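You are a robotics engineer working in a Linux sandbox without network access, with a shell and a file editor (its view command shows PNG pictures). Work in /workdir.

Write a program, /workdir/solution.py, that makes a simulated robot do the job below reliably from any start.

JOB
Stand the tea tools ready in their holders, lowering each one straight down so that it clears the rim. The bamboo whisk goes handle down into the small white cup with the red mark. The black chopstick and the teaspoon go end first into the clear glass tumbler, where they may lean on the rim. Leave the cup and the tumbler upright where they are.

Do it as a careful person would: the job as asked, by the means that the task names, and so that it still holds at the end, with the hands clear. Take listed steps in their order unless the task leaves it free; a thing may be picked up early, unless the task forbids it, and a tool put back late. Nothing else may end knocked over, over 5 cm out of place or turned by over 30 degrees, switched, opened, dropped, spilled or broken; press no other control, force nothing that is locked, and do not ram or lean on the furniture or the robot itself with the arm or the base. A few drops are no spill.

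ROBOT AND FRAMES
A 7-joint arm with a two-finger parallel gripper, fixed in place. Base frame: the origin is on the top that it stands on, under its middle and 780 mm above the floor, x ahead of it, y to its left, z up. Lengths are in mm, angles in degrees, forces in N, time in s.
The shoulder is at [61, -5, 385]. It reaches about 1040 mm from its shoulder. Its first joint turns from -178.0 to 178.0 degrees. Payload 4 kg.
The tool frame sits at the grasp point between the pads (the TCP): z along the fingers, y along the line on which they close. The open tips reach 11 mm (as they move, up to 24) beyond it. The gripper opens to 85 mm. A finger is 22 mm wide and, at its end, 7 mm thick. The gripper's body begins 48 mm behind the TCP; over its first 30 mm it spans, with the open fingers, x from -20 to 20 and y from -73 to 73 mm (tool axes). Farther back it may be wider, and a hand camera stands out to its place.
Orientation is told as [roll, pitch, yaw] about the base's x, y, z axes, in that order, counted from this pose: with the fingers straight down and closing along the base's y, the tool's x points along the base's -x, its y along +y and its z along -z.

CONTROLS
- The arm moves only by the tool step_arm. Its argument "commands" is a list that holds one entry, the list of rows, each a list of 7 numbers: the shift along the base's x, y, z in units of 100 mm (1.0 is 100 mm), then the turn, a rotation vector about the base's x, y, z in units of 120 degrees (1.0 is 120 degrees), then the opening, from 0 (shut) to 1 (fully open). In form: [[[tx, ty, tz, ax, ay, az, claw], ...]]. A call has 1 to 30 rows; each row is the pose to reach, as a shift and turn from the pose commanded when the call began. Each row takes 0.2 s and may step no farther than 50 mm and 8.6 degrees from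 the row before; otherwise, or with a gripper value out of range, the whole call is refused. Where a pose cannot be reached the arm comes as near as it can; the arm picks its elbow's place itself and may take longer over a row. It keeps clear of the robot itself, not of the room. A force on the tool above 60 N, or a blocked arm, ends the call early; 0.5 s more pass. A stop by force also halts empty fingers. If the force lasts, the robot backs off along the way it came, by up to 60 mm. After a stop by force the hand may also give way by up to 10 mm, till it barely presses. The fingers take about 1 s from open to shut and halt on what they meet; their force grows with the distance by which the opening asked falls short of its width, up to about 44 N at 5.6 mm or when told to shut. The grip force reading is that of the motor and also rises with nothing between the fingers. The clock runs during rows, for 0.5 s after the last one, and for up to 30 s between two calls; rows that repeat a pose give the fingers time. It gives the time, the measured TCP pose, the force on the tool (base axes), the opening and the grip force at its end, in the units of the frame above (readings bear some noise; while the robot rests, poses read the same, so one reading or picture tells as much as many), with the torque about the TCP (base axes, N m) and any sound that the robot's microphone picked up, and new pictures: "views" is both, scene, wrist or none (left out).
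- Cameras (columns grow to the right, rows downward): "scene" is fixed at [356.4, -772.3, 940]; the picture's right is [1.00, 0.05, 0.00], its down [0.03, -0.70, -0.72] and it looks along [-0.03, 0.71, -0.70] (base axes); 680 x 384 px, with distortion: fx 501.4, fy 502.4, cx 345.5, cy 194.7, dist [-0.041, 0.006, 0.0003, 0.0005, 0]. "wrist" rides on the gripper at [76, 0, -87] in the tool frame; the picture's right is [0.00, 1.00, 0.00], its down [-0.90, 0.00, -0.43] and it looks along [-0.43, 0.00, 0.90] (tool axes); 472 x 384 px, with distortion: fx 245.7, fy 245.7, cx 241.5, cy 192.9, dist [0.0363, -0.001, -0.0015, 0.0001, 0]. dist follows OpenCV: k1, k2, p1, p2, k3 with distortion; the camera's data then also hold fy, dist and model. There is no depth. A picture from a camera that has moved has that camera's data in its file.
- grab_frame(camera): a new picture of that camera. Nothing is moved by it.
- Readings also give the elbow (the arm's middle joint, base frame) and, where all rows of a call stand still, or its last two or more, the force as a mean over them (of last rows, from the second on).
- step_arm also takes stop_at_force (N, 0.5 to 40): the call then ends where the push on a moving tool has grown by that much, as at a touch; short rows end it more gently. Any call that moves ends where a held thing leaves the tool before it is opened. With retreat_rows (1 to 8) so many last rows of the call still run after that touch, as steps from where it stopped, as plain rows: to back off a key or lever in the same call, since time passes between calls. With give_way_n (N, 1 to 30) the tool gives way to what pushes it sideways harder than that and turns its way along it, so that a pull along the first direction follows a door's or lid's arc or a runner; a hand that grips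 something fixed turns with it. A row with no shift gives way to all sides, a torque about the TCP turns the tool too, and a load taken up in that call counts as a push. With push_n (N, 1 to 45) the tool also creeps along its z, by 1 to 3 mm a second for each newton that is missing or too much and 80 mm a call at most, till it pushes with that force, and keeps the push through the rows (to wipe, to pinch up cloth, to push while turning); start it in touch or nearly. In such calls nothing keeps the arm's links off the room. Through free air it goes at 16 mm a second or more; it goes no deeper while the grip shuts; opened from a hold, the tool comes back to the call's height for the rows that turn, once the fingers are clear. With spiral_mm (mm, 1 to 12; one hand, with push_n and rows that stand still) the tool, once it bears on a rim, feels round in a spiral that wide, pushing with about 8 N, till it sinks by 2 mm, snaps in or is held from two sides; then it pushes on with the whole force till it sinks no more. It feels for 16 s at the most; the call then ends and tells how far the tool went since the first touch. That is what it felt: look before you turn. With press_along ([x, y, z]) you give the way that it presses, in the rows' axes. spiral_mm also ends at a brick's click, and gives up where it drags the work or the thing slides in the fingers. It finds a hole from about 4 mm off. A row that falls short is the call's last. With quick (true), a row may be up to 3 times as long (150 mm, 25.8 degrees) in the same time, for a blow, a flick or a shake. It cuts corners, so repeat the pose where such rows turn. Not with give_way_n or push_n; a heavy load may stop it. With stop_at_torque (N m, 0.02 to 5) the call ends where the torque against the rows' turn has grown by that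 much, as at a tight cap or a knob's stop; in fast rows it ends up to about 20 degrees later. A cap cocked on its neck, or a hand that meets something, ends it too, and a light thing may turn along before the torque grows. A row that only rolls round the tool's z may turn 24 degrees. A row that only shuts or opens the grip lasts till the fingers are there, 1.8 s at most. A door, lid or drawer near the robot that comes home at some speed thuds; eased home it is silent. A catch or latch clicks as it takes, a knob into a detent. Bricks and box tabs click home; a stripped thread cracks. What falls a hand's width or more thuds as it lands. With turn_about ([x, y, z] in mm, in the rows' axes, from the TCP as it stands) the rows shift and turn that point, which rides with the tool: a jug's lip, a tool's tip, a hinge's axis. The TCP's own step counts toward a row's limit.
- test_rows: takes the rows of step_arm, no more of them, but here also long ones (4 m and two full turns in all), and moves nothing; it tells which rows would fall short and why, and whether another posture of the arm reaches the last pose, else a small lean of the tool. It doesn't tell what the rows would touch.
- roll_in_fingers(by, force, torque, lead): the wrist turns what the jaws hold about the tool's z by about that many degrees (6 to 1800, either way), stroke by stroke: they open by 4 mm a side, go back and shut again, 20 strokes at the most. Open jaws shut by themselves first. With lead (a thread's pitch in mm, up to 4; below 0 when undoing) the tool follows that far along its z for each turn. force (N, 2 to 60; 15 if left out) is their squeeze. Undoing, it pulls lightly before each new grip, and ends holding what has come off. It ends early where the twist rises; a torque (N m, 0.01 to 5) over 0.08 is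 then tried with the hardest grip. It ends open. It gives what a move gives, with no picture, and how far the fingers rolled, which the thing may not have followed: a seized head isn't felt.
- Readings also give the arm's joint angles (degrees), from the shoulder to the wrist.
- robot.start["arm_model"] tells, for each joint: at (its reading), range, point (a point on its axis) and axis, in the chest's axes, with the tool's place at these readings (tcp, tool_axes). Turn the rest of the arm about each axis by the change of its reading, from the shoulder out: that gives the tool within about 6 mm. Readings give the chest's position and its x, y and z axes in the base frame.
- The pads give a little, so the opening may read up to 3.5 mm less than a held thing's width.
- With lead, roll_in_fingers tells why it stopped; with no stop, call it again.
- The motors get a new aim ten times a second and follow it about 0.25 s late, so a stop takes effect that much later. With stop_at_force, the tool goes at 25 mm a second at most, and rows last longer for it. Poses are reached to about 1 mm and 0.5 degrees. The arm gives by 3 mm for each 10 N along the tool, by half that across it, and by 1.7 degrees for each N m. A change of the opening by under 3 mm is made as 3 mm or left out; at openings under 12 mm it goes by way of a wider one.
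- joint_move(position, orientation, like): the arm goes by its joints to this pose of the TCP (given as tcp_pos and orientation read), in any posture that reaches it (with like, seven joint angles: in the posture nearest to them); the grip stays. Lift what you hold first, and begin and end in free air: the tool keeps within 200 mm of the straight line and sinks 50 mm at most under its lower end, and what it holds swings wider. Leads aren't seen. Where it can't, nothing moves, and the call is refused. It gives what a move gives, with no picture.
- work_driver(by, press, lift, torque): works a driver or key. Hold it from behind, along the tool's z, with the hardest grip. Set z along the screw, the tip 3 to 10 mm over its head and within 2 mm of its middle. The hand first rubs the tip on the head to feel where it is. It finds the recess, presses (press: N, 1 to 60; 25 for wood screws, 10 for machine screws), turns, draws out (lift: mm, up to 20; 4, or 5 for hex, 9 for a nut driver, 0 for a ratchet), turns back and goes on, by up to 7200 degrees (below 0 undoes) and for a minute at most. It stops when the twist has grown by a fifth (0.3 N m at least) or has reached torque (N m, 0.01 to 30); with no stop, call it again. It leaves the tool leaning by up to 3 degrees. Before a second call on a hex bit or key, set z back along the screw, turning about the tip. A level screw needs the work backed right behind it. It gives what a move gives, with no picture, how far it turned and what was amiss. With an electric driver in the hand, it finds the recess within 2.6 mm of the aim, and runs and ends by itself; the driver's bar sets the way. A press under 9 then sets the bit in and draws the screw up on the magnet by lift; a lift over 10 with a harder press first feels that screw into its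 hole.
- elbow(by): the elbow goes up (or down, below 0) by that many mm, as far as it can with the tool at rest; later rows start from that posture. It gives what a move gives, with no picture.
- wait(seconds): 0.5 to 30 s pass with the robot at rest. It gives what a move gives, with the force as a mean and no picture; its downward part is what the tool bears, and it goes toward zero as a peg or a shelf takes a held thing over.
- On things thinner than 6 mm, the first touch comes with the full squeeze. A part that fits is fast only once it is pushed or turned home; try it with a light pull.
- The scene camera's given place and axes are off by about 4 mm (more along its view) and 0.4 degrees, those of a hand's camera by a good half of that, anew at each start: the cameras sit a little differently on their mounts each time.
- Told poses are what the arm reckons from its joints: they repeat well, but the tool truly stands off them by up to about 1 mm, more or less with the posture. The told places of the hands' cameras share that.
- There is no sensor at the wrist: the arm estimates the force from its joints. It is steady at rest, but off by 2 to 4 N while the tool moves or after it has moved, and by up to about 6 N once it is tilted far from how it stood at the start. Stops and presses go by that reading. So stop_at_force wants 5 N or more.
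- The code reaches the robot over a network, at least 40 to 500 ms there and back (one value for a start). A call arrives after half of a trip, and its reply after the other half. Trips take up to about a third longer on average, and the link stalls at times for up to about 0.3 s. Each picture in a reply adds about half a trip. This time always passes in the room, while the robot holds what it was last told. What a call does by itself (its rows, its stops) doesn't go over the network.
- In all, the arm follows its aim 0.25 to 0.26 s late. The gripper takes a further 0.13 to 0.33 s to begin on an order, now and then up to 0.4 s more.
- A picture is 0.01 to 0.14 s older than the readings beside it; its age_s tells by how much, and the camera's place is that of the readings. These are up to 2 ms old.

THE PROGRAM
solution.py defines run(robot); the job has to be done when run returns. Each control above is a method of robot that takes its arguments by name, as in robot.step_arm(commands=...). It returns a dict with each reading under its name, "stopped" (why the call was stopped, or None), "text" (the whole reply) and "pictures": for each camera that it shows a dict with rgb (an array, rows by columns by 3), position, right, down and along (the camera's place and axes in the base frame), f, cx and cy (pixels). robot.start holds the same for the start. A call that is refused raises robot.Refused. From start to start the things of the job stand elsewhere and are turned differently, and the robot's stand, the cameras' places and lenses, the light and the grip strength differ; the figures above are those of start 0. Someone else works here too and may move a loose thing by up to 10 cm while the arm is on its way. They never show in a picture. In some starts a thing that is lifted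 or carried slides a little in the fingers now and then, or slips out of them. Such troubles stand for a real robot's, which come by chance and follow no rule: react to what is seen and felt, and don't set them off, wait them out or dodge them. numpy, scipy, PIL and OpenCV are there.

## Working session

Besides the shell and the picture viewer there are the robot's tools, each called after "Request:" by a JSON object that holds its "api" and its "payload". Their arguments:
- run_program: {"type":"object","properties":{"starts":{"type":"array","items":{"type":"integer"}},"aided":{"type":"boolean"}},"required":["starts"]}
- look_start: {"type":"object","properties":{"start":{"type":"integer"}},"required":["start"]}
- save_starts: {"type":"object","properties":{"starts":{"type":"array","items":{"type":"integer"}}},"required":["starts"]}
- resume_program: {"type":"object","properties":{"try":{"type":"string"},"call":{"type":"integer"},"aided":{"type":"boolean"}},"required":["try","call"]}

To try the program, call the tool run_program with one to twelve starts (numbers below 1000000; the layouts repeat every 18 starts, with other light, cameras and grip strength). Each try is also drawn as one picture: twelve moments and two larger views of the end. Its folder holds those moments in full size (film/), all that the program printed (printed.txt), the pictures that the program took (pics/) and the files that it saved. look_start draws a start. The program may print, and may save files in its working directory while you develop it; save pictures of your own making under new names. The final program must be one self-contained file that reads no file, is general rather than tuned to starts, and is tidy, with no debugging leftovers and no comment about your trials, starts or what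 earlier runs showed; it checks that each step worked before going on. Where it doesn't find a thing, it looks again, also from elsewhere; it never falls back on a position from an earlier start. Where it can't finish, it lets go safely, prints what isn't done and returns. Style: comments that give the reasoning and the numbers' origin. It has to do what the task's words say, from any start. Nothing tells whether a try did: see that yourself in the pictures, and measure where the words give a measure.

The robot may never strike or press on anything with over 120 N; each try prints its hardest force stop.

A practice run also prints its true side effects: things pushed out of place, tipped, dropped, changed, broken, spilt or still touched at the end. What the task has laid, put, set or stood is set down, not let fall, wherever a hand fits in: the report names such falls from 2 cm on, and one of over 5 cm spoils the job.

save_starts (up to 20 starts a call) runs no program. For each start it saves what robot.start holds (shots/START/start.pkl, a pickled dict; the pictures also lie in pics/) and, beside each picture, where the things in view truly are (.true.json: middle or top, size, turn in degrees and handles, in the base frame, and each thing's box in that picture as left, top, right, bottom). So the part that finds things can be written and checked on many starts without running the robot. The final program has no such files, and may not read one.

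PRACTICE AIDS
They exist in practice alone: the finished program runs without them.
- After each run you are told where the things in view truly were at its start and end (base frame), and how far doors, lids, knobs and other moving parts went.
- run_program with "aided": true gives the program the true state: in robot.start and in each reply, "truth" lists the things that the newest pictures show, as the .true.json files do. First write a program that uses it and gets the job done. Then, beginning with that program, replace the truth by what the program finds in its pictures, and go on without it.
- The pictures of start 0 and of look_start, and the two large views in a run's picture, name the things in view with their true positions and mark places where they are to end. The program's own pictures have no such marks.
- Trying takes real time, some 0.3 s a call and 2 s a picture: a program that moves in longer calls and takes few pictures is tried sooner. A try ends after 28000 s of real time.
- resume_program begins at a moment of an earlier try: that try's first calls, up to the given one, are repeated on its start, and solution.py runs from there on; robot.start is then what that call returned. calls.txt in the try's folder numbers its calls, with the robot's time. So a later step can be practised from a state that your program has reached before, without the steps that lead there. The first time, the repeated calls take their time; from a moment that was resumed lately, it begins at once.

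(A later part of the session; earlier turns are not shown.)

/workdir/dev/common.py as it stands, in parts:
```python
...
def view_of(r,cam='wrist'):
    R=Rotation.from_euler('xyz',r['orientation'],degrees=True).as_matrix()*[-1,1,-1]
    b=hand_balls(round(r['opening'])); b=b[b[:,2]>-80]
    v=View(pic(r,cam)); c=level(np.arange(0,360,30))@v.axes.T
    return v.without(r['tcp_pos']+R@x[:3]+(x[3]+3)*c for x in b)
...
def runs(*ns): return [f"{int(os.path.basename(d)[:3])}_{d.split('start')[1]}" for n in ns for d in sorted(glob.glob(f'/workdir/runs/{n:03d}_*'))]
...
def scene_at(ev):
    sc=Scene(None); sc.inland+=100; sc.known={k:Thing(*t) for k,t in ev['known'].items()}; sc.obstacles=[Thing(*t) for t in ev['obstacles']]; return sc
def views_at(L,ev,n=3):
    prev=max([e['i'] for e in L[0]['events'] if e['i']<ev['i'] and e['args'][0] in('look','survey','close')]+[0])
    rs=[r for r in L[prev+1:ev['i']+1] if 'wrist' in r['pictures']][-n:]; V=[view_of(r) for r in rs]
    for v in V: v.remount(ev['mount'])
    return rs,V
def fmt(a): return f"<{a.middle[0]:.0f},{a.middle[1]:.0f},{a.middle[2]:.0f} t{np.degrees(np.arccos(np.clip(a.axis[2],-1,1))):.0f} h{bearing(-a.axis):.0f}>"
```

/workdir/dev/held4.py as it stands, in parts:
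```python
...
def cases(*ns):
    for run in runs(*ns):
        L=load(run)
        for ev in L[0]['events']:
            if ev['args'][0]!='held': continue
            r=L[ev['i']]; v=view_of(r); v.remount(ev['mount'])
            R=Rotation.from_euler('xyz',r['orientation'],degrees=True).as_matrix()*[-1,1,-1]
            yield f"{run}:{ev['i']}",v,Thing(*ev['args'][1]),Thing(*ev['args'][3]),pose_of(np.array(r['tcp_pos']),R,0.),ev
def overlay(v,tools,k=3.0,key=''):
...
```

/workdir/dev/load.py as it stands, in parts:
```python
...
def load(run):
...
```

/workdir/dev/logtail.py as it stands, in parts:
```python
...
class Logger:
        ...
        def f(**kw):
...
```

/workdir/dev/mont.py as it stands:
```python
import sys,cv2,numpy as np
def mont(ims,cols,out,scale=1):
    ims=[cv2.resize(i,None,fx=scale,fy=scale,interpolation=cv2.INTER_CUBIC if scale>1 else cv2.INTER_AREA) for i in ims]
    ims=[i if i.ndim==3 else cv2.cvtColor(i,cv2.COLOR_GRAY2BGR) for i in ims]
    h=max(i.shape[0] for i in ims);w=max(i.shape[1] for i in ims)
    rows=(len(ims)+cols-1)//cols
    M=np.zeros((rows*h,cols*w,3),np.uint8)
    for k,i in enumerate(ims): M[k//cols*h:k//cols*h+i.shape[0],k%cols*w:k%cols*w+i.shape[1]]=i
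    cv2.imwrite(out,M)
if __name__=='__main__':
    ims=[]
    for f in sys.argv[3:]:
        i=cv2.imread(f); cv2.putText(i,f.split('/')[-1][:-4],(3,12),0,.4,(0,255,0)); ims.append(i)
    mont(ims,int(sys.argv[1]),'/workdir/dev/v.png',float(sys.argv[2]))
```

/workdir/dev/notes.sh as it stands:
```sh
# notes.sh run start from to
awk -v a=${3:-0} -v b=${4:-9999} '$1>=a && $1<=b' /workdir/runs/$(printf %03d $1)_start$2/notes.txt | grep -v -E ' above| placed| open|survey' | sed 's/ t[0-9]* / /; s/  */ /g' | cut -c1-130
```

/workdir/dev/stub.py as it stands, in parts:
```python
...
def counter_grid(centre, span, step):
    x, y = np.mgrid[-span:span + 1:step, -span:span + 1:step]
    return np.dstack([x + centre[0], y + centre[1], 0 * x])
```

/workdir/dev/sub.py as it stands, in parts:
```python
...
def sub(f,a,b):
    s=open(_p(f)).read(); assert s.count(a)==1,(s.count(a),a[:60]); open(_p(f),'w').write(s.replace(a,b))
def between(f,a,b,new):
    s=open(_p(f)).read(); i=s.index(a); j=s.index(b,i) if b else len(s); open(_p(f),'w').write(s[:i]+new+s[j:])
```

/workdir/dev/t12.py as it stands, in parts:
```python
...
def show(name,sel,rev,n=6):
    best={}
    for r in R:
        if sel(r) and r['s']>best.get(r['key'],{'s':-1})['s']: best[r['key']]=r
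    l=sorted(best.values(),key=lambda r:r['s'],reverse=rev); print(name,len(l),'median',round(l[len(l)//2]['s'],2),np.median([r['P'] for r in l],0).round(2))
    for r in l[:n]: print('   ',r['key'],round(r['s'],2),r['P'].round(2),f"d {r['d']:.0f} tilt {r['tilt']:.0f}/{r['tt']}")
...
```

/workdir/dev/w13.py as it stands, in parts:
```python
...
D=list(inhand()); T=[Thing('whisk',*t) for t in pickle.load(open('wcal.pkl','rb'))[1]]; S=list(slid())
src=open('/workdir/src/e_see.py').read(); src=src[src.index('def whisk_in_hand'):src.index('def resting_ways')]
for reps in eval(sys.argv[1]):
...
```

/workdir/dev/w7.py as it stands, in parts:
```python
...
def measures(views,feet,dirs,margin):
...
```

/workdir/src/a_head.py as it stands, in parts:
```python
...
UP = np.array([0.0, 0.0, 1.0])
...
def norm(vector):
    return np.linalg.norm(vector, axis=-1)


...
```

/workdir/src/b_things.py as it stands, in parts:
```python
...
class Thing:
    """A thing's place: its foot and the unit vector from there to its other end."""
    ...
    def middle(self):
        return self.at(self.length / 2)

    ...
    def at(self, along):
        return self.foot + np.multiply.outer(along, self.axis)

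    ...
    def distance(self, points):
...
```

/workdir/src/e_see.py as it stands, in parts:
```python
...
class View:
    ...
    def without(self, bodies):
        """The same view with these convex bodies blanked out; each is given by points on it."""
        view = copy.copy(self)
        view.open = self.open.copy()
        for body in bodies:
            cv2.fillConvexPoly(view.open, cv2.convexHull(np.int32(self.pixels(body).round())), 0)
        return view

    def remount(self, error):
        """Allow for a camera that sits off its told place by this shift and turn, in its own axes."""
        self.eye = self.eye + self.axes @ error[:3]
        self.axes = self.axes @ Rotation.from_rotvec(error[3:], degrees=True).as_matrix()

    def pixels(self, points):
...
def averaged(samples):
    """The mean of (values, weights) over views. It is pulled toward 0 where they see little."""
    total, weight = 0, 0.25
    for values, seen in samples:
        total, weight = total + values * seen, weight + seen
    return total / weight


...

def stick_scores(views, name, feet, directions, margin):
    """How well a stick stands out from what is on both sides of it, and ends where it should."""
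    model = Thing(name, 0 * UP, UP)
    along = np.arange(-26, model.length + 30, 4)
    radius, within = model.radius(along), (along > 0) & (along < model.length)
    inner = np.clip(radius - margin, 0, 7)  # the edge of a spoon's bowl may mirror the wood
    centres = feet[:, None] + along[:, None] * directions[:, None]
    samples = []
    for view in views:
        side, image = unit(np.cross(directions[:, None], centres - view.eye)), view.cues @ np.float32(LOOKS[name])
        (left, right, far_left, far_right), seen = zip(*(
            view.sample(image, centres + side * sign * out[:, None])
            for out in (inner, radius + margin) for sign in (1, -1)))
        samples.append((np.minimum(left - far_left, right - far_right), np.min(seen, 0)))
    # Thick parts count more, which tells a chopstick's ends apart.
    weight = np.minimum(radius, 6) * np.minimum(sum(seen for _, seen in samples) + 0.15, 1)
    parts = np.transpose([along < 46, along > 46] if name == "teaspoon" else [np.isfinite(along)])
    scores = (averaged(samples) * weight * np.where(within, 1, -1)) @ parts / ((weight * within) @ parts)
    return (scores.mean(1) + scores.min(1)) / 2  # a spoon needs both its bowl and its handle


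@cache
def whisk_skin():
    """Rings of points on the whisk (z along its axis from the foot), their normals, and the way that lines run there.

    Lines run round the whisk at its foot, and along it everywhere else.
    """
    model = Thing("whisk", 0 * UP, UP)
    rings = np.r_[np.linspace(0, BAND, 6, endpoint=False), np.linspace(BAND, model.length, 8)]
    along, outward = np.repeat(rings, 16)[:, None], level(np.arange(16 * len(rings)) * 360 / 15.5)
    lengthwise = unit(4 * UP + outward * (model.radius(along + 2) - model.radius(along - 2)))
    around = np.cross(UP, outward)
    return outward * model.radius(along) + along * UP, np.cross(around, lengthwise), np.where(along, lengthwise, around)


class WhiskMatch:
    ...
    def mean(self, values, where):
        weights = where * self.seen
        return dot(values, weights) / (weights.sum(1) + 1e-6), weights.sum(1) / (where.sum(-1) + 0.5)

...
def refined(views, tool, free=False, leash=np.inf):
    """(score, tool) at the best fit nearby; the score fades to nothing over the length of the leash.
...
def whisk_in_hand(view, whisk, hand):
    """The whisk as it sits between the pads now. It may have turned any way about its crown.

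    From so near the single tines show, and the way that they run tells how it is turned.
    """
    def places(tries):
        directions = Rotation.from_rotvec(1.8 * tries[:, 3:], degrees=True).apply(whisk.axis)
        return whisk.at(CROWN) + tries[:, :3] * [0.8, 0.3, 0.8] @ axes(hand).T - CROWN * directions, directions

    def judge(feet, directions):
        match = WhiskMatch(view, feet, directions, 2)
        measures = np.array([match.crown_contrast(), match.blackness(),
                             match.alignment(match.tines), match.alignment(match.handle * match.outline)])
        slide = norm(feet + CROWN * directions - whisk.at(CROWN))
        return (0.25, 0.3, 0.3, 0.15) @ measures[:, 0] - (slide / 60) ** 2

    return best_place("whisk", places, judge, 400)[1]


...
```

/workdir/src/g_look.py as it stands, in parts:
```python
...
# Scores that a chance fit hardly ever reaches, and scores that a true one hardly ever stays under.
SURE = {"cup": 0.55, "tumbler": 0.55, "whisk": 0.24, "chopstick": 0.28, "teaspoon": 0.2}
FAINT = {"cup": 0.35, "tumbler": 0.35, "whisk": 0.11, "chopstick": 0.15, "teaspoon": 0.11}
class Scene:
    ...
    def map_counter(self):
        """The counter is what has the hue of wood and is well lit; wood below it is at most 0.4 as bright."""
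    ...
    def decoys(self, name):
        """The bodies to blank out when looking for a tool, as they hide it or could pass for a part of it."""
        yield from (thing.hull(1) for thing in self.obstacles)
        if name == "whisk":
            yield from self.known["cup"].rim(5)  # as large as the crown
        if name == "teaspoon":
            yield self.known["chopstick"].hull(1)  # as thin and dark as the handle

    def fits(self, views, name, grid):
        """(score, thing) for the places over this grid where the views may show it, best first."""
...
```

View /workdir/dev/v.png

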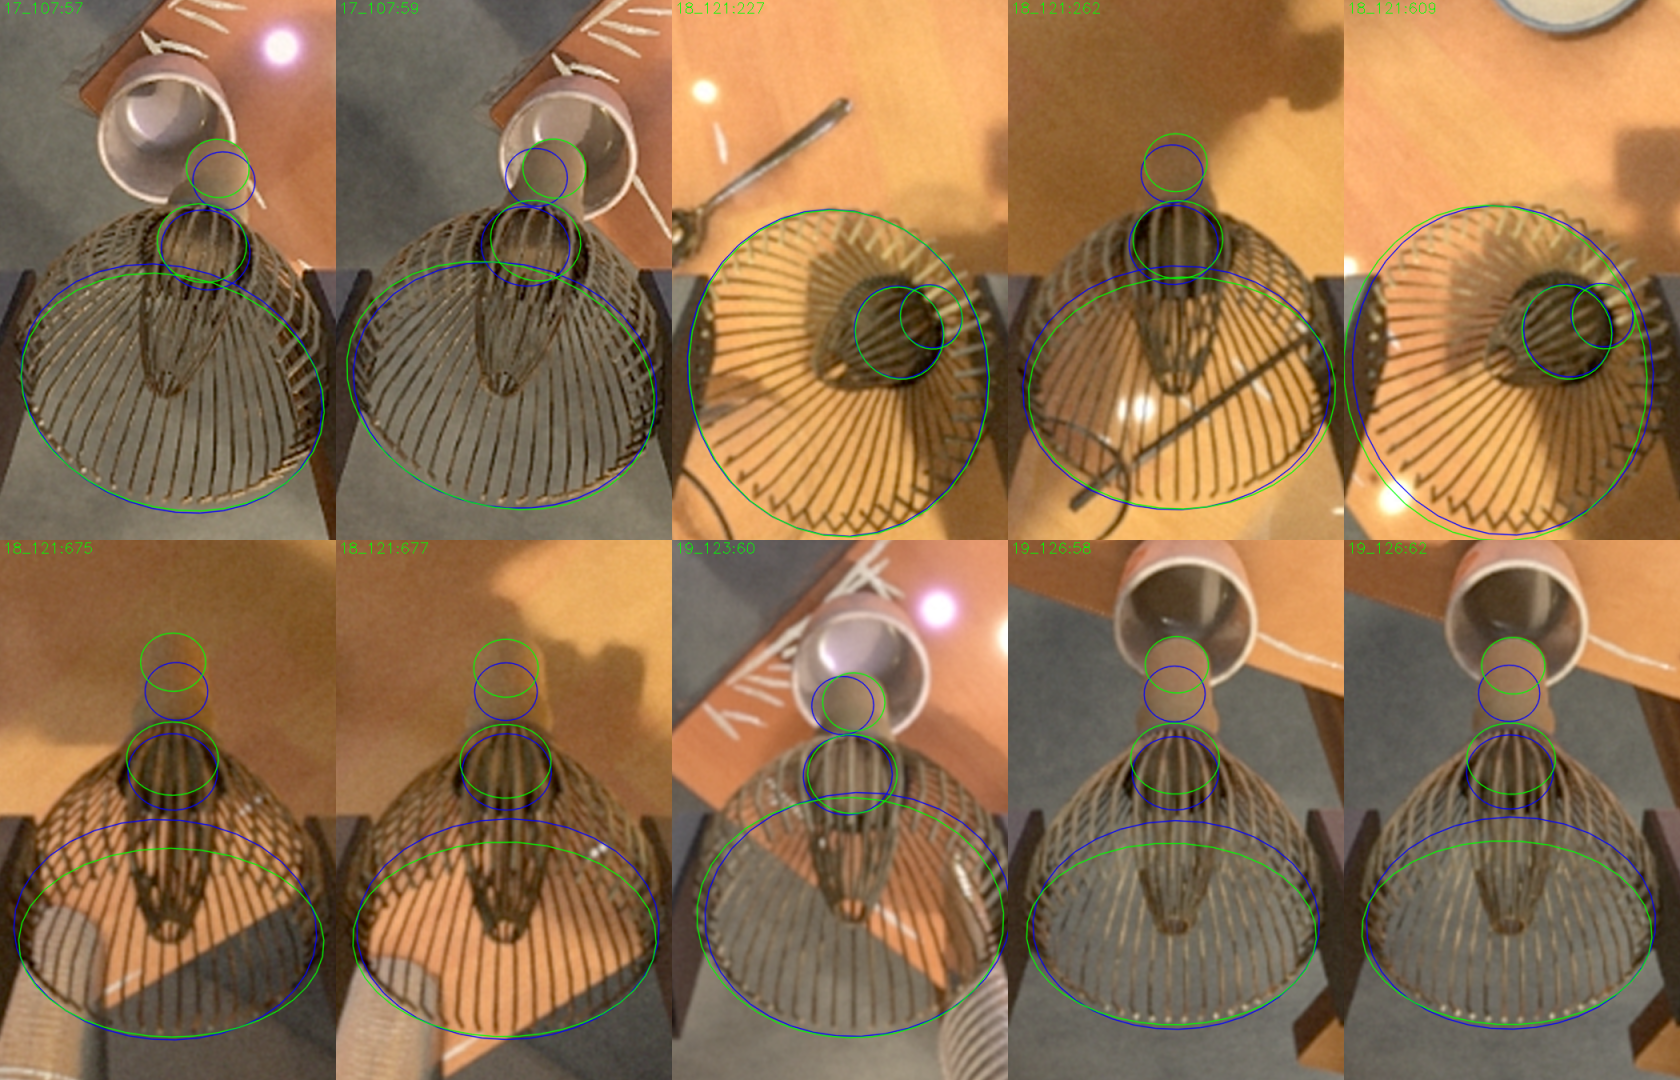

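```bash
cd /workdir && python3 - <<'E'
import sys; sys.path.insert(0,'dev'); from sub import *
sub('e_see.py','''    From so near the single tines show, and the way that they run tells how it is turned.
''','''    From so near the single tines show, and the way that they run tells how it is turned. The black
    band counts least, as the tines hide much of it. Of two fits alike, the smaller slide is likelier.
''')
sub('e_see.py','''        return (0.25, 0.3, 0.3, 0.15) @ measures[:, 0] - (slide / 60) ** 2
''','''        return (0.25, 0.15, 0.35, 0.3) @ measures[:, 0] - (slide / 60) ** 2 - norm(directions - whisk.axis) / 4
''')
E
cat dev/sub.py; sh dev/notes.sh 19 139 90 420; cat runs/019_start139/printed.txt; tail -3 runs/019_start139/calls.txt | cut -c1-200
```

```text
import os
def _p(f): return '/workdir/src/'+os.path.basename(f)
def sub(f,a,b):
    s=open(_p(f)).read(); assert s.count(a)==1,(s.count(a),a[:60]); open(_p(f),'w').write(s.replace(a,b))
def between(f,a,b,new):
    s=open(_p(f)).read(); i=s.index(a); j=s.index(b,i) if b else len(s); open(_p(f),'w').write(s[:i]+new+s[j:])
94 look chopstick 0.59 <chops 422,34,3 t90 h-45>
94 plan cost 5.2 flip 1 along 124 hand [135. 30. -0.] to [462. 137. 149. 105. -60. -0.] final [-12. -33.]
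98 close 100 0.38 [0.3 0.3 0. ] 0.64 1.00
100 close 45 0.38 [0.3 0.3 0. ] 0.56 1.00
102 touch 0.02 | w 22.1 F 2.1
104 grip 5.44 | w 4.8 F 1.9
110 touch -0.54 | w 4.8 F 0.1
123 look tumbler 0.91 <tumbl 472,106,46 t0 h-180>
129 look chopstick 0.42 <chops 662,145,3 t90 h-27>
135 look chopstick 0.24 <chops 661,148,3 t90 h-24>
175 look chopstick 0.36 <chops 662,145,3 t90 h-27>
183 look chopstick 0.28 <chops 663,147,3 t90 h-25>
190 look chopstick 0.43 <chops 430,104,102 t141 h-178>
197 look tumbler 0.86 <tumbl 470,106,46 t0 h-180>
206 look teaspoon 0.37 <teasp 584,184,6 t90 h155>
206 plan cost 15.7 flip 0 along 104 hand [-25. -10. -0.] to [461. 141. 119. -75. 80. -0.] final [0. 0.]
210 close 100 0.20 [-0.3 -0.7 0. ] 7.49 1.00
212 close 45 0.17 [-0.3 -0.9 0. ] 1.93 1.00
214 touch -0.15 | w 23.7 F 2.2
216 grip 7.86 | w 9.0 F 1.2
222 touch 2.15 | w 9.0 F 0.4
235 look tumbler 0.67 <tumbl 470,108,46 t0 h-180>
241 look teaspoon 0.08 <teasp 461,-91,10 t83 h32>
248 look cup 0.64 <cup 748,418,22 t0 h-180>
256 look whisk 0.44 <whisk 741,414,59 t6 h-161>
263 look tumbler 0.74 <tumbl 472,106,46 t0 h-180>
269 look chopstick 0.34 <chops 431,96,103 t37 h6>
276 look tumbler 0.74 <tumbl 472,106,46 t0 h-180>
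282 look teaspoon 0.05 <teasp 473,67,6 t90 h-29>
The whisk stands in the cup.
The chopstick stands in the tumbler.
The teaspoon stands in the tumbler.
406 479.3 s test_rows
407 481.7 s step_arm
408 481.7 s grab_frame
```

View /workdir/runs/019_start139/film.png

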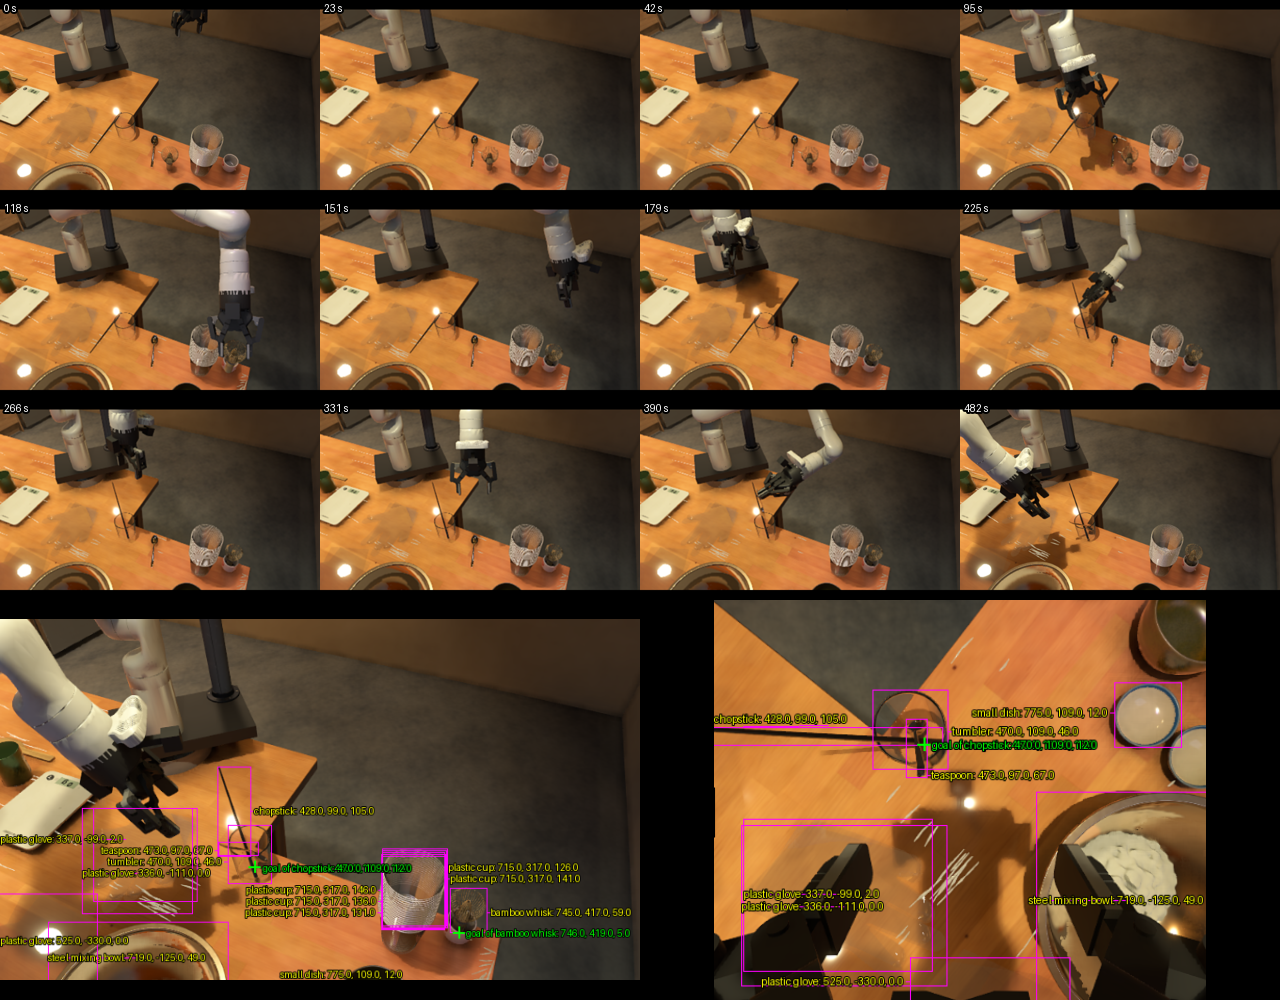

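```bash
cd /workdir/dev && export OMP_NUM_THREADS=1 OPENBLAS_NUM_THREADS=1; cat > t139.py <<'E'
from common import *
L=load('19_139'); ims=[]
for ev in L[0]['events']:
    if ev['i'] in(129,183) and ev['args'][0]=='look':
        rs,V=views_at(L,ev); t=Thing(*ev['args'][3]); sc=scene_at(ev)
        print([(round(float(s),2),fmt(f)) for s,f in sc.fits(V,'chopstick',counter_grid(sc.known['chopstick'].middle if ev['i']==129 else t.middle,200,2))])
        for v in V:
            v=v.without(sc.decoys('chopstick')); im=np.uint8(v.rgb[:,:,::-1]*(.5+.5*v.open[...,None])).copy()
            for p in v.pixels(t.at(np.array([0,115,230]))): cv2.circle(im,tuple(np.int32(p)),4,(0,255,0))
            ims.append(im)
mont(ims,3,'v.png',1.3)
E
python3 t139.py
```

```text
[(0.42, '<662,145,3 t90 h-27>'), (0.33, '<431,104,101 t141 h-177>'), (0.29, '<431,103,102 t38 h2>'), (0.24, '<558,199,3 t90 h153>'), (0.24, '<566,195,3 t90 h153>'), (0.23, '<594,180,3 t90 h153>'), (0.15, '<436,115,115 t26 h-36>'), (0.15, '<430,111,118 t157 h143>')]
[(0.28, '<661,148,3 t90 h-25>'), (0.28, '<660,148,3 t90 h-25>'), (0.21, '<545,200,3 t90 h156>'), (0.21, '<545,200,3 t90 h156>')]
```

View /workdir/dev/v.png

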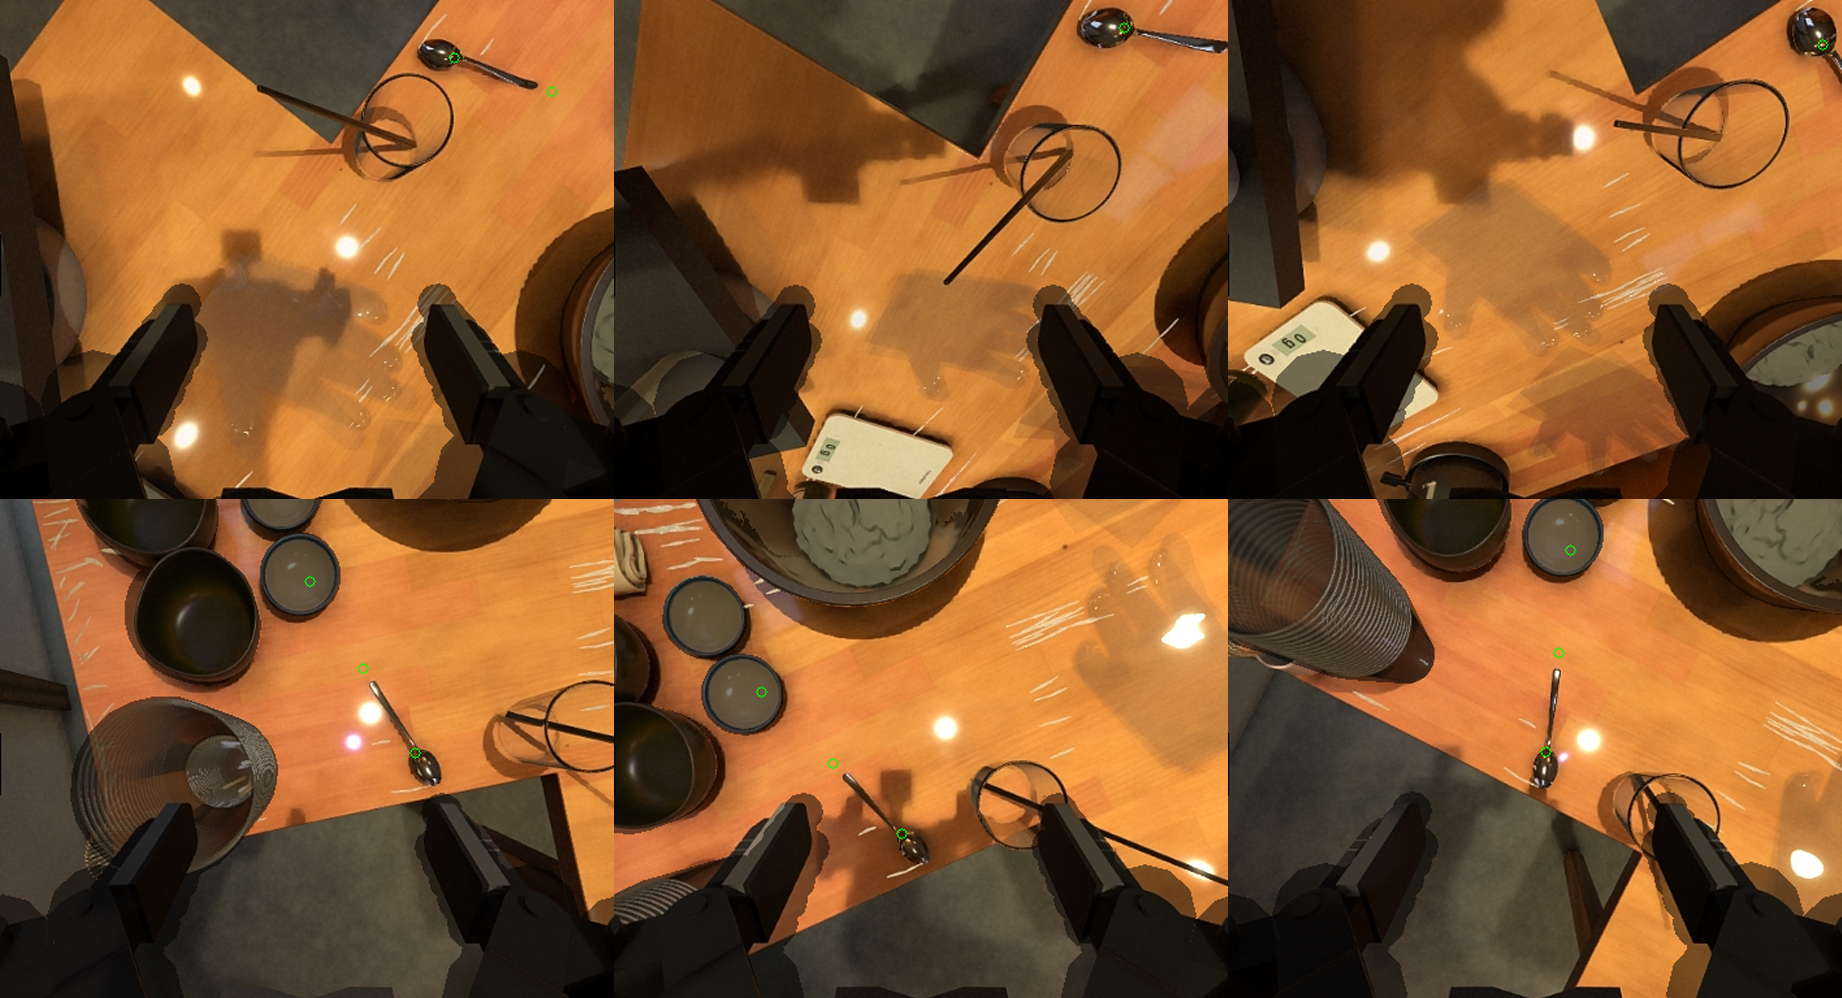

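```bash
cd /workdir/dev && export OMP_NUM_THREADS=1 OPENBLAS_NUM_THREADS=1; cat > t140.py <<'E'
from common import *
import inspect
src=open('/workdir/src/e_see.py').read(); s0=src[src.index('def stick_scores'):src.index('@cache\ndef whisk_skin')]
var=sys.argv[1]
exec(s0.replace('[np.isfinite(along)]',{'old':'[np.isfinite(along)]','halves':'[along<115,along>115]','thirds':'[along<80,(along>80)&(along<150),along>150]'}[var]))
out=[]
for run in runs(17,18,19):
    L=load(run); EV=L[0]['events']
    for n,ev in enumerate(EV):
        if ev['args'][:2]==['look','chopstick']:
            rs,V=views_at(L,ev); sc=scene_at(ev); k=sc.known['chopstick']; t=Thing(*ev['args'][3])
            c=k.middle if EV[n-1]['args'][:2]==['look','tumbler'] else t.middle
            out.append((f"{run}:{ev['i']}",[(s,f.foot,f.axis) for s,f in sc.fits(V,'chopstick',counter_grid(c,200,2))],(t.foot,t.axis)))
pickle.dump(out,open(f'c_{var}.pkl','wb'))
E
time (python3 t140.py old & python3 t140.py halves; wait; python3 t140.py thirds)
cat > t141.py <<'E'
from common import *
for var in sys.argv[1:]:
    T=[];G=[];F=[];same=0
    for k,fits,t in pickle.load(open(f'c_{var}.pkl','rb')):
        t=Thing('chopstick',*t)
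        if k.startswith('19_139') and 120<int(k.split(':')[1])<189: t=Thing('chopstick',np.array([430,104,102.]),np.array([0,0,1e-3]))
        ok=[norm(Thing('chopstick',f,a).middle-t.middle)<12 for s,f,a in fits]
        near=[min(t.distance(Thing('chopstick',f,a).at(np.arange(0,230,10.))))<6 or (abs(a[2])>.5 and t.middle[2]>50) for s,f,a in fits]
        (G if t.middle[2]>50 else T).append((round(float(max([s for (s,_,_),o in zip(fits,ok) if o]+[0])),2),k)); F.append((round(float(max([s for (s,_,_),o in zip(fits,near) if not o]+[0])),2),k))
        if not ok[0]: print('  top differs',k,fmt(Thing('chopstick',*fits[0][1:])),fmt(t))
        same+=fits[0][2]@t.axis>0.9 and t.middle[2]<50
    print(var,len(T),len(G),'same end',same,'\n lying',np.median([a for a,_ in T]),sorted(T)[:5],'\n glass',np.median([a for a,_ in G]),sorted(G)[:8],'\n false',sorted(F)[::-1][:8])
E
python3 t141.py old halves thirds
```

```text
  top differs 19_139:129 <662,145,3 t90 h-27> <430,104,102 t90 h-180>
  top differs 19_139:135 <661,148,3 t90 h-24> <430,104,102 t90 h-180>
  top differs 19_139:175 <661,146,3 t90 h-27> <430,104,102 t90 h-180>
  top differs 19_139:183 <661,148,3 t90 h-25> <430,104,102 t90 h-180>
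old 39 60 same end 39 
 lying 0.5 [(0.4, '17_105:83'), (0.4, '17_110:117'), (0.4, '19_125:96'), (0.41, '19_128:98'), (0.42, '19_124:170')] 
 glass 0.54 [(0.0, '19_139:135'), (0.0, '19_139:175'), (0.0, '19_139:183'), (0.33, '19_139:129'), (0.34, '19_139:269'), (0.39, '19_157:212'), (0.41, '18_121:713'), (0.43, '19_124:287')] 
 false [(0.42, '19_139:129'), (0.42, '18_115:189'), (0.4, '19_139:190'), (0.39, '19_157:135'), (0.36, '19_139:175'), (0.28, '19_139:183'), (0.28, '17_105:167'), (0.27, '17_111:158')]
  top differs 19_139:129 <662,145,3 t90 h-27> <430,104,102 t90 h-180>
  top differs 19_139:135 <661,148,3 t90 h-24> <430,104,102 t90 h-180>
  top differs 19_139:175 <661,146,3 t90 h-27> <430,104,102 t90 h-180>
  top differs 19_139:183 <661,148,3 t90 h-25> <430,104,102 t90 h-180>
halves 39 60 same end 39 
 lying 0.5 [(0.4, '17_105:83'), (0.4, '17_110:117'), (0.4, '19_125:96'), (0.41, '19_128:98'), (0.42, '19_124:170')] 
 glass 0.54 [(0.0, '19_139:135'), (0.0, '19_139:175'), (0.0, '19_139:183'), (0.33, '19_139:129'), (0.34, '19_139:269'), (0.39, '19_157:212'), (0.41, '18_121:713'), (0.43, '19_124:287')] 
 false [(0.42, '19_139:129'), (0.42, '18_115:189'), (0.4, '19_139:190'), (0.39, '19_157:135'), (0.36, '19_139:175'), (0.28, '19_139:183'), (0.28, '17_105:167'), (0.27, '17_111:158')]
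  top differs 19_139:129 <662,145,3 t90 h-27> <430,104,102 t90 h-180>
  top differs 19_139:135 <661,148,3 t90 h-24> <430,104,102 t90 h-180>
  top differs 19_139:175 <661,146,3 t90 h-27> <430,104,102 t90 h-180>
  top differs 19_139:183 <661,148,3 t90 h-25> <430,104,102 t90 h-180>
thirds 39 60 same end 39 
 lying 0.5 [(0.4, '17_105:83'), (0.4, '17_110:117'), (0.4, '19_125:96'), (0.41, '19_128:98'), (0.42, '19_124:170')] 
 glass 0.54 [(0.0, '19_139:135'), (0.0, '19_139:175'), (0.0, '19_139:183'), (0.33, '19_139:129'), (0.34, '19_139:269'), (0.39, '19_157:212'), (0.41, '18_121:713'), (0.43, '19_124:287')] 
 false [(0.42, '19_139:129'), (0.42, '18_115:189'), (0.4, '19_139:190'), (0.39, '19_157:135'), (0.36, '19_139:175'), (0.28, '19_139:183'), (0.28, '17_105:167'), (0.27, '17_111:158')]
real	3m43.858s
user	5m35.694s
sys	0m5.137s
```

```bash
cd /workdir/dev && export OMP_NUM_THREADS=1 OPENBLAS_NUM_THREADS=1; sed -i 's/}\[var\]))$/}[var]),sys.modules["common"].__dict__)/' t140.py; (python3 t140.py thirds & python3 t140.py halves; wait); python3 t141.py halves thirds
```

```text
  top differs 17_105:127 <422,58,3 t90 h-135> <394,30,3 t90 h-135>
  top differs 19_139:135 <614,170,3 t90 h155> <430,104,102 t90 h-180>
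  top differs 19_139:175 <620,167,3 t90 h-26> <430,104,102 t90 h-180>
  top differs 19_139:183 <608,172,3 t90 h156> <430,104,102 t90 h-180>
halves 39 60 same end 39 
 lying 0.48 [(0.36, '17_110:117'), (0.38, '19_128:98'), (0.39, '17_105:127'), (0.39, '17_105:83'), (0.4, '18_119:100')] 
 glass 0.49 [(0.0, '19_139:135'), (0.0, '19_139:175'), (0.0, '19_139:183'), (0.26, '19_139:269'), (0.33, '19_139:129'), (0.34, '19_124:287'), (0.36, '17_105:289'), (0.36, '18_121:713')] 
 false [(0.26, '18_115:189'), (0.23, '19_139:129'), (0.22, '19_139:190'), (0.22, '19_124:207'), (0.22, '17_108:121'), (0.21, '19_157:135'), (0.21, '19_139:94'), (0.21, '18_121:331')]
  top differs 17_108:81 <388,19,3 t90 h-135> <377,8,3 t90 h-135>
  top differs 19_139:135 <608,172,3 t90 h-22> <430,104,102 t90 h-180>
  top differs 19_139:175 <601,175,3 t90 h-25> <430,104,102 t90 h-180>
  top differs 19_139:183 <617,168,3 t90 h155> <430,104,102 t90 h-180>
thirds 39 60 same end 39 
 lying 0.45 [(0.32, '17_110:117'), (0.36, '17_105:127'), (0.36, '19_128:98'), (0.37, '17_105:83'), (0.37, '19_125:96')] 
 glass 0.46499999999999997 [(0.0, '19_139:135'), (0.0, '19_139:175'), (0.0, '19_139:183'), (0.24, '19_139:269'), (0.31, '19_124:287'), (0.31, '19_139:129'), (0.32, '17_105:289'), (0.34, '19_157:212')] 
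 false [(0.22, '19_139:94'), (0.22, '18_121:331'), (0.2, '19_157:212'), (0.2, '18_119:225'), (0.18, '19_126:182'), (0.18, '19_124:207'), (0.18, '18_121:713'), (0.18, '18_116:136')]
```

```bash
cd /workdir/dev && export OMP_NUM_THREADS=1 OPENBLAS_NUM_THREADS=1; python3 - <<'E'
s=open('t140.py').read()
i=s.index('exec('); j=s.index('out=[]')
s=s[:i]+'''parts,ret={'g1':('[np.isfinite(along),(along>0)&(along<60),(along>170)&(along<230)]','np.minimum(scores[:,0],2*scores.min(1))'),
 'g2':('[np.isfinite(along),(along>0)&(along<45),(along>185)&(along<230)]','(scores[:,0]+np.minimum(scores[:,0],2*scores.min(1)))/2')}[var]
exec(s0.replace('[np.isfinite(along)]',parts).replace('(scores.mean(1) + scores.min(1)) / 2',ret),sys.modules["common"].__dict__)
'''+s[j:]
open('t140.py','w').write(s)
s=open('t141.py').read().replace("<12 for","<(12 if t.middle[2]>50 else 4) for"); open('t141.py','w').write(s)
E
(python3 t140.py g1 & python3 t140.py g2; wait); python3 t141.py old g1 g2 | grep -v '139:1[378]. <'
```

```text
  top differs 19_139:129 <662,145,3 t90 h-27> <430,104,102 t90 h-180>
old 39 60 same end 39 
 lying 0.5 [(0.4, '17_105:83'), (0.4, '17_110:117'), (0.4, '19_125:96'), (0.41, '19_128:98'), (0.42, '19_124:170')] 
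 glass 0.54 [(0.0, '19_139:135'), (0.0, '19_139:175'), (0.0, '19_139:183'), (0.33, '19_139:129'), (0.34, '19_139:269'), (0.39, '19_157:212'), (0.41, '18_121:713'), (0.43, '19_124:287')] 
 false [(0.42, '19_139:129'), (0.42, '18_115:189'), (0.4, '19_139:190'), (0.39, '19_157:135'), (0.36, '19_139:175'), (0.28, '19_139:183'), (0.28, '17_105:167'), (0.27, '17_111:158')]
  top differs 17_111:266 <355,-115,120 t21 h-2> <364,-120,104 t37 h-33>
  top differs 18_117:216 <412,-83,122 t17 h-64> <372,-97,101 t39 h-30>
  top differs 19_126:263 <279,-36,3 t90 h-29> <338,-69,102 t38 h-29>
g1 39 60 same end 39 
 lying 0.5 [(0.4, '17_105:83'), (0.4, '17_110:117'), (0.4, '19_125:96'), (0.41, '19_128:98'), (0.42, '19_124:149')] 
 glass 0.53 [(0.0, '17_111:266'), (0.0, '18_117:216'), (0.0, '19_126:263'), (0.0, '19_139:135'), (0.0, '19_139:175'), (0.0, '19_139:183'), (0.21, '19_139:269'), (0.33, '19_139:129')] 
 false [(0.24, '19_139:94'), (0.23, '19_124:207'), (0.21, '19_157:212'), (0.2, '19_126:263'), (0.2, '19_126:182'), (0.2, '18_121:331'), (0.2, '18_119:225'), (0.2, '17_107:83')]
  top differs 17_105:127 <397,33,3 t90 h-135> <394,30,3 t90 h-135>
  top differs 17_110:117 <348,-23,3 t90 h-135> <344,-27,3 t90 h-135>
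g2 39 60 same end 39 
 lying 0.5 [(0.0, '17_105:127'), (0.34, '17_110:117'), (0.4, '17_105:83'), (0.4, '19_125:96'), (0.41, '19_128:98')] 
 glass 0.54 [(0.0, '19_139:135'), (0.0, '19_139:175'), (0.0, '19_139:183'), (0.29, '19_139:269'), (0.33, '19_139:129'), (0.39, '17_105:289'), (0.39, '19_157:212'), (0.41, '18_121:713')] 
 false [(0.25, '18_116:136'), (0.23, '19_124:207'), (0.23, '18_119:141'), (0.23, '17_105:167'), (0.22, '19_139:94'), (0.21, '19_157:212'), (0.21, '19_139:129'), (0.21, '19_126:182')]
```

```bash
cd /workdir/dev && export OMP_NUM_THREADS=1 OPENBLAS_NUM_THREADS=1; python3 - <<'E'
s=open('t140.py').read()
s=s.replace("parts,ret={","""parts,ret={'g3':('[np.isfinite(along),(along>0)&(along<70),(along>160)&(along<230)]','(scores[:,0]+np.minimum(scores[:,0],2*scores.min(1)))/2'),
 'g4':('[np.isfinite(along),along<100,along>130]','(scores[:,0]+np.minimum(scores[:,0],2*scores.min(1)))/2'),""")
open('t140.py','w').write(s)
E
(python3 t140.py g3 & python3 t140.py g4; wait); python3 t141.py g3 g4 | grep -v '139:1[378]. <'
```

```text
g3 39 60 same end 39 
 lying 0.5 [(0.4, '17_105:83'), (0.4, '17_110:117'), (0.4, '19_125:96'), (0.41, '19_128:98'), (0.42, '19_124:170')] 
 glass 0.54 [(0.0, '19_139:135'), (0.0, '19_139:175'), (0.0, '19_139:183'), (0.25, '19_139:269'), (0.33, '19_139:129'), (0.39, '19_157:212'), (0.41, '18_121:713'), (0.42, '17_105:289')] 
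 false [(0.24, '19_139:94'), (0.24, '18_121:331'), (0.23, '19_124:207'), (0.21, '19_157:212'), (0.21, '19_139:129'), (0.21, '19_126:182'), (0.21, '18_115:189'), (0.2, '19_139:190')]
g4 39 60 same end 39 
 lying 0.5 [(0.4, '17_105:83'), (0.4, '17_110:117'), (0.4, '19_125:96'), (0.41, '19_128:98'), (0.42, '19_124:170')] 
 glass 0.54 [(0.0, '19_139:135'), (0.0, '19_139:175'), (0.0, '19_139:183'), (0.33, '19_139:129'), (0.34, '19_139:269'), (0.39, '19_157:212'), (0.41, '18_121:713'), (0.43, '19_124:287')] 
 false [(0.26, '18_115:189'), (0.23, '19_139:94'), (0.23, '19_139:129'), (0.23, '19_124:207'), (0.23, '17_106:145'), (0.22, '19_139:190'), (0.21, '19_157:212'), (0.21, '19_157:135')]
```

```bash
cd /workdir && cp -r src /tmp/src_019 && python3 - <<'E'
import sys; sys.path.insert(0,'dev'); from sub import *
between('e_see.py','    parts = np.transpose([along < 46','@cache\ndef whisk_skin','''    contrast = averaged(samples) * weight * np.where(within, 1, -1)

    def mean(part):
        return contrast @ part / (weight @ (part & within))

    # The stem of either stick can pass for a part of the other, so the score is halved unless both ends show.
    if name == "teaspoon":
        bowl, handle = mean(along < 46), mean(along > 46)
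        return (bowl + handle) / 4 + np.minimum(bowl, handle) / 2
    whole, tip, top = mean(np.isfinite(along)), mean(along < 100), mean(along > 130)
    return whole / 2 + np.min([whole / 2, tip, top], 0)


''')
sub('g_look.py','"chopstick": 0.28','"chopstick": 0.3')
E
cd dev; export OMP_NUM_THREADS=1 OPENBLAS_NUM_THREADS=1; cat > t142.py <<'E'
from common import *
rows=[]
for run in runs(*map(int,sys.argv[1:])):
    L=load(run); EV=L[0]['events']; name=None
    for n,ev in enumerate(EV):
        if ev['args'][0]=='look': name=ev['args'][1]
        if ev['args'][0]=='close' and name=='chopstick':
            v=view_of(L[ev['i']]); v.remount(ev['mount']); t=Thing(*ev['known']['chopstick'])
            s,f=refined([v],t,leash=150); sl=(f.middle-t.middle)@f.axis
            if abs(s-ev['args'][2])>.02 or abs(sl-ev['args'][4])>2: print(run,ev['i'],f"{ev['args'][2]:.2f}->{s:.2f} slide {ev['args'][4]:.0f}->{sl:.0f}")
            rows.append(s)
        if ev['args'][0]=='survey' and n==0:
            V=[view_of(r) for r in L[1:ev['i']+1] if 'wrist' in r['pictures']]
            for v in V: v.remount(ev['mount'])
            sc=scene_at(ev); sc.sweep=V; sc.map_counter(); F=sc.fits(V,'chopstick',sc.grid); t=Thing(*ev['known']['chopstick'])
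            o=max([s for s,f in F if min(t.distance(f.at(np.arange(0,230,10.))))>6]+[0])
            print(run,f'survey {F[0][0]:.2f} off {norm(F[0][1].middle-t.middle):.0f} other {o:.2f}')
print(len(rows),np.round(sorted(rows)[:6],2))
E
(python3 t142.py 17 19 > o1.txt & python3 t142.py 16 18 > o2.txt; wait); cat o1.txt o2.txt
```

```text
17_104 survey 0.59 off 0 other 0.08
17_105 survey 0.45 off 0 other 0.06
17_106 survey 0.57 off 0 other 0.07
17_107 survey 0.56 off 0 other 0.12
17_108 survey 0.52 off 0 other 0.08
17_109 survey 0.49 off 0 other 0.02
17_110 survey 0.44 off 0 other 0.08
17_111 survey 0.55 off 0 other 0.08
19_122 survey 0.51 off 0 other 0.02
19_123 survey 0.45 off 0 other 0.07
19_124 survey 0.46 off 0 other 0.03
19_124 155 0.00->0.01 slide -27->21
19_125 survey 0.39 off 0 other 0.07
19_125 102 0.38->0.38 slide -1->1
19_125 104 0.46->0.50 slide -1->1
19_126 survey 0.49 off 0 other 0.06
19_127 survey 0.57 off 0 other 0.08
19_128 survey 0.43 off 0 other 0.06
19_129 survey 0.58 off 0 other 0.09
19_139 survey 0.55 off 0 other 0.11
19_157 survey 0.48 off 0 other 0.06
28 [0.01 0.35 0.35 0.36 0.36 0.36]
16_100 survey 0.50 off 0 other 0.16
16_101 survey 0.54 off 0 other 0.12
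16_102 survey 0.54 off 0 other 0.07
16_103 survey 0.52 off 0 other 0.11
16_58 survey 0.58 off 0 other 0.11
18_112 survey 0.59 off 0 other 0.09
18_113 survey 0.57 off 0 other 0.08
18_114 survey 0.57 off 0 other 0.05
18_115 survey 0.58 off 0 other 0.11
18_116 survey 0.55 off 0 other 0.04
18_117 survey 0.58 off 0 other 0.08
18_118 survey 0.51 off 0 other 0.08
18_119 survey 0.44 off 0 other 0.08
18_120 survey 0.51 off 0 other 0.06
18_121 survey 0.48 off 0 other 0.11
22 [0.33 0.36 0.38 0.39 0.42 0.42]
```

```bash
cd /workdir/dev && ls ../runs/019_start129/film; cat > t143.py <<'E'
from common import *
ims=[]
for run in runs(int(sys.argv[1])):
    L=load(run); ev=L[0]['events'][-1]; rs,V=views_at(L,ev); c=ev['known']['tumbler'][1]+70*UP
    for v in V[-2:]:
        p=v.pixels(c); im=cv2.getRectSubPix(np.uint8(v.rgb[:,:,::-1]),(130,130),(float(p[0]),float(p[1]))); im=cv2.resize(im,None,fx=2.6,fy=2.6,interpolation=cv2.INTER_CUBIC); cv2.putText(im,run,(3,16),0,.6,(0,255,0)); ims.append(im)
mont(ims,4,'v.png')
E
python3 t143.py 19
```

```text
00_0s.png
01_23s.png
02_49s.png
03_99s.png
04_125s.png
05_158s.png
06_198s.png
07_248s.png
08_307s.png
09_379s.png
10_469s.png
11_561s.png
```

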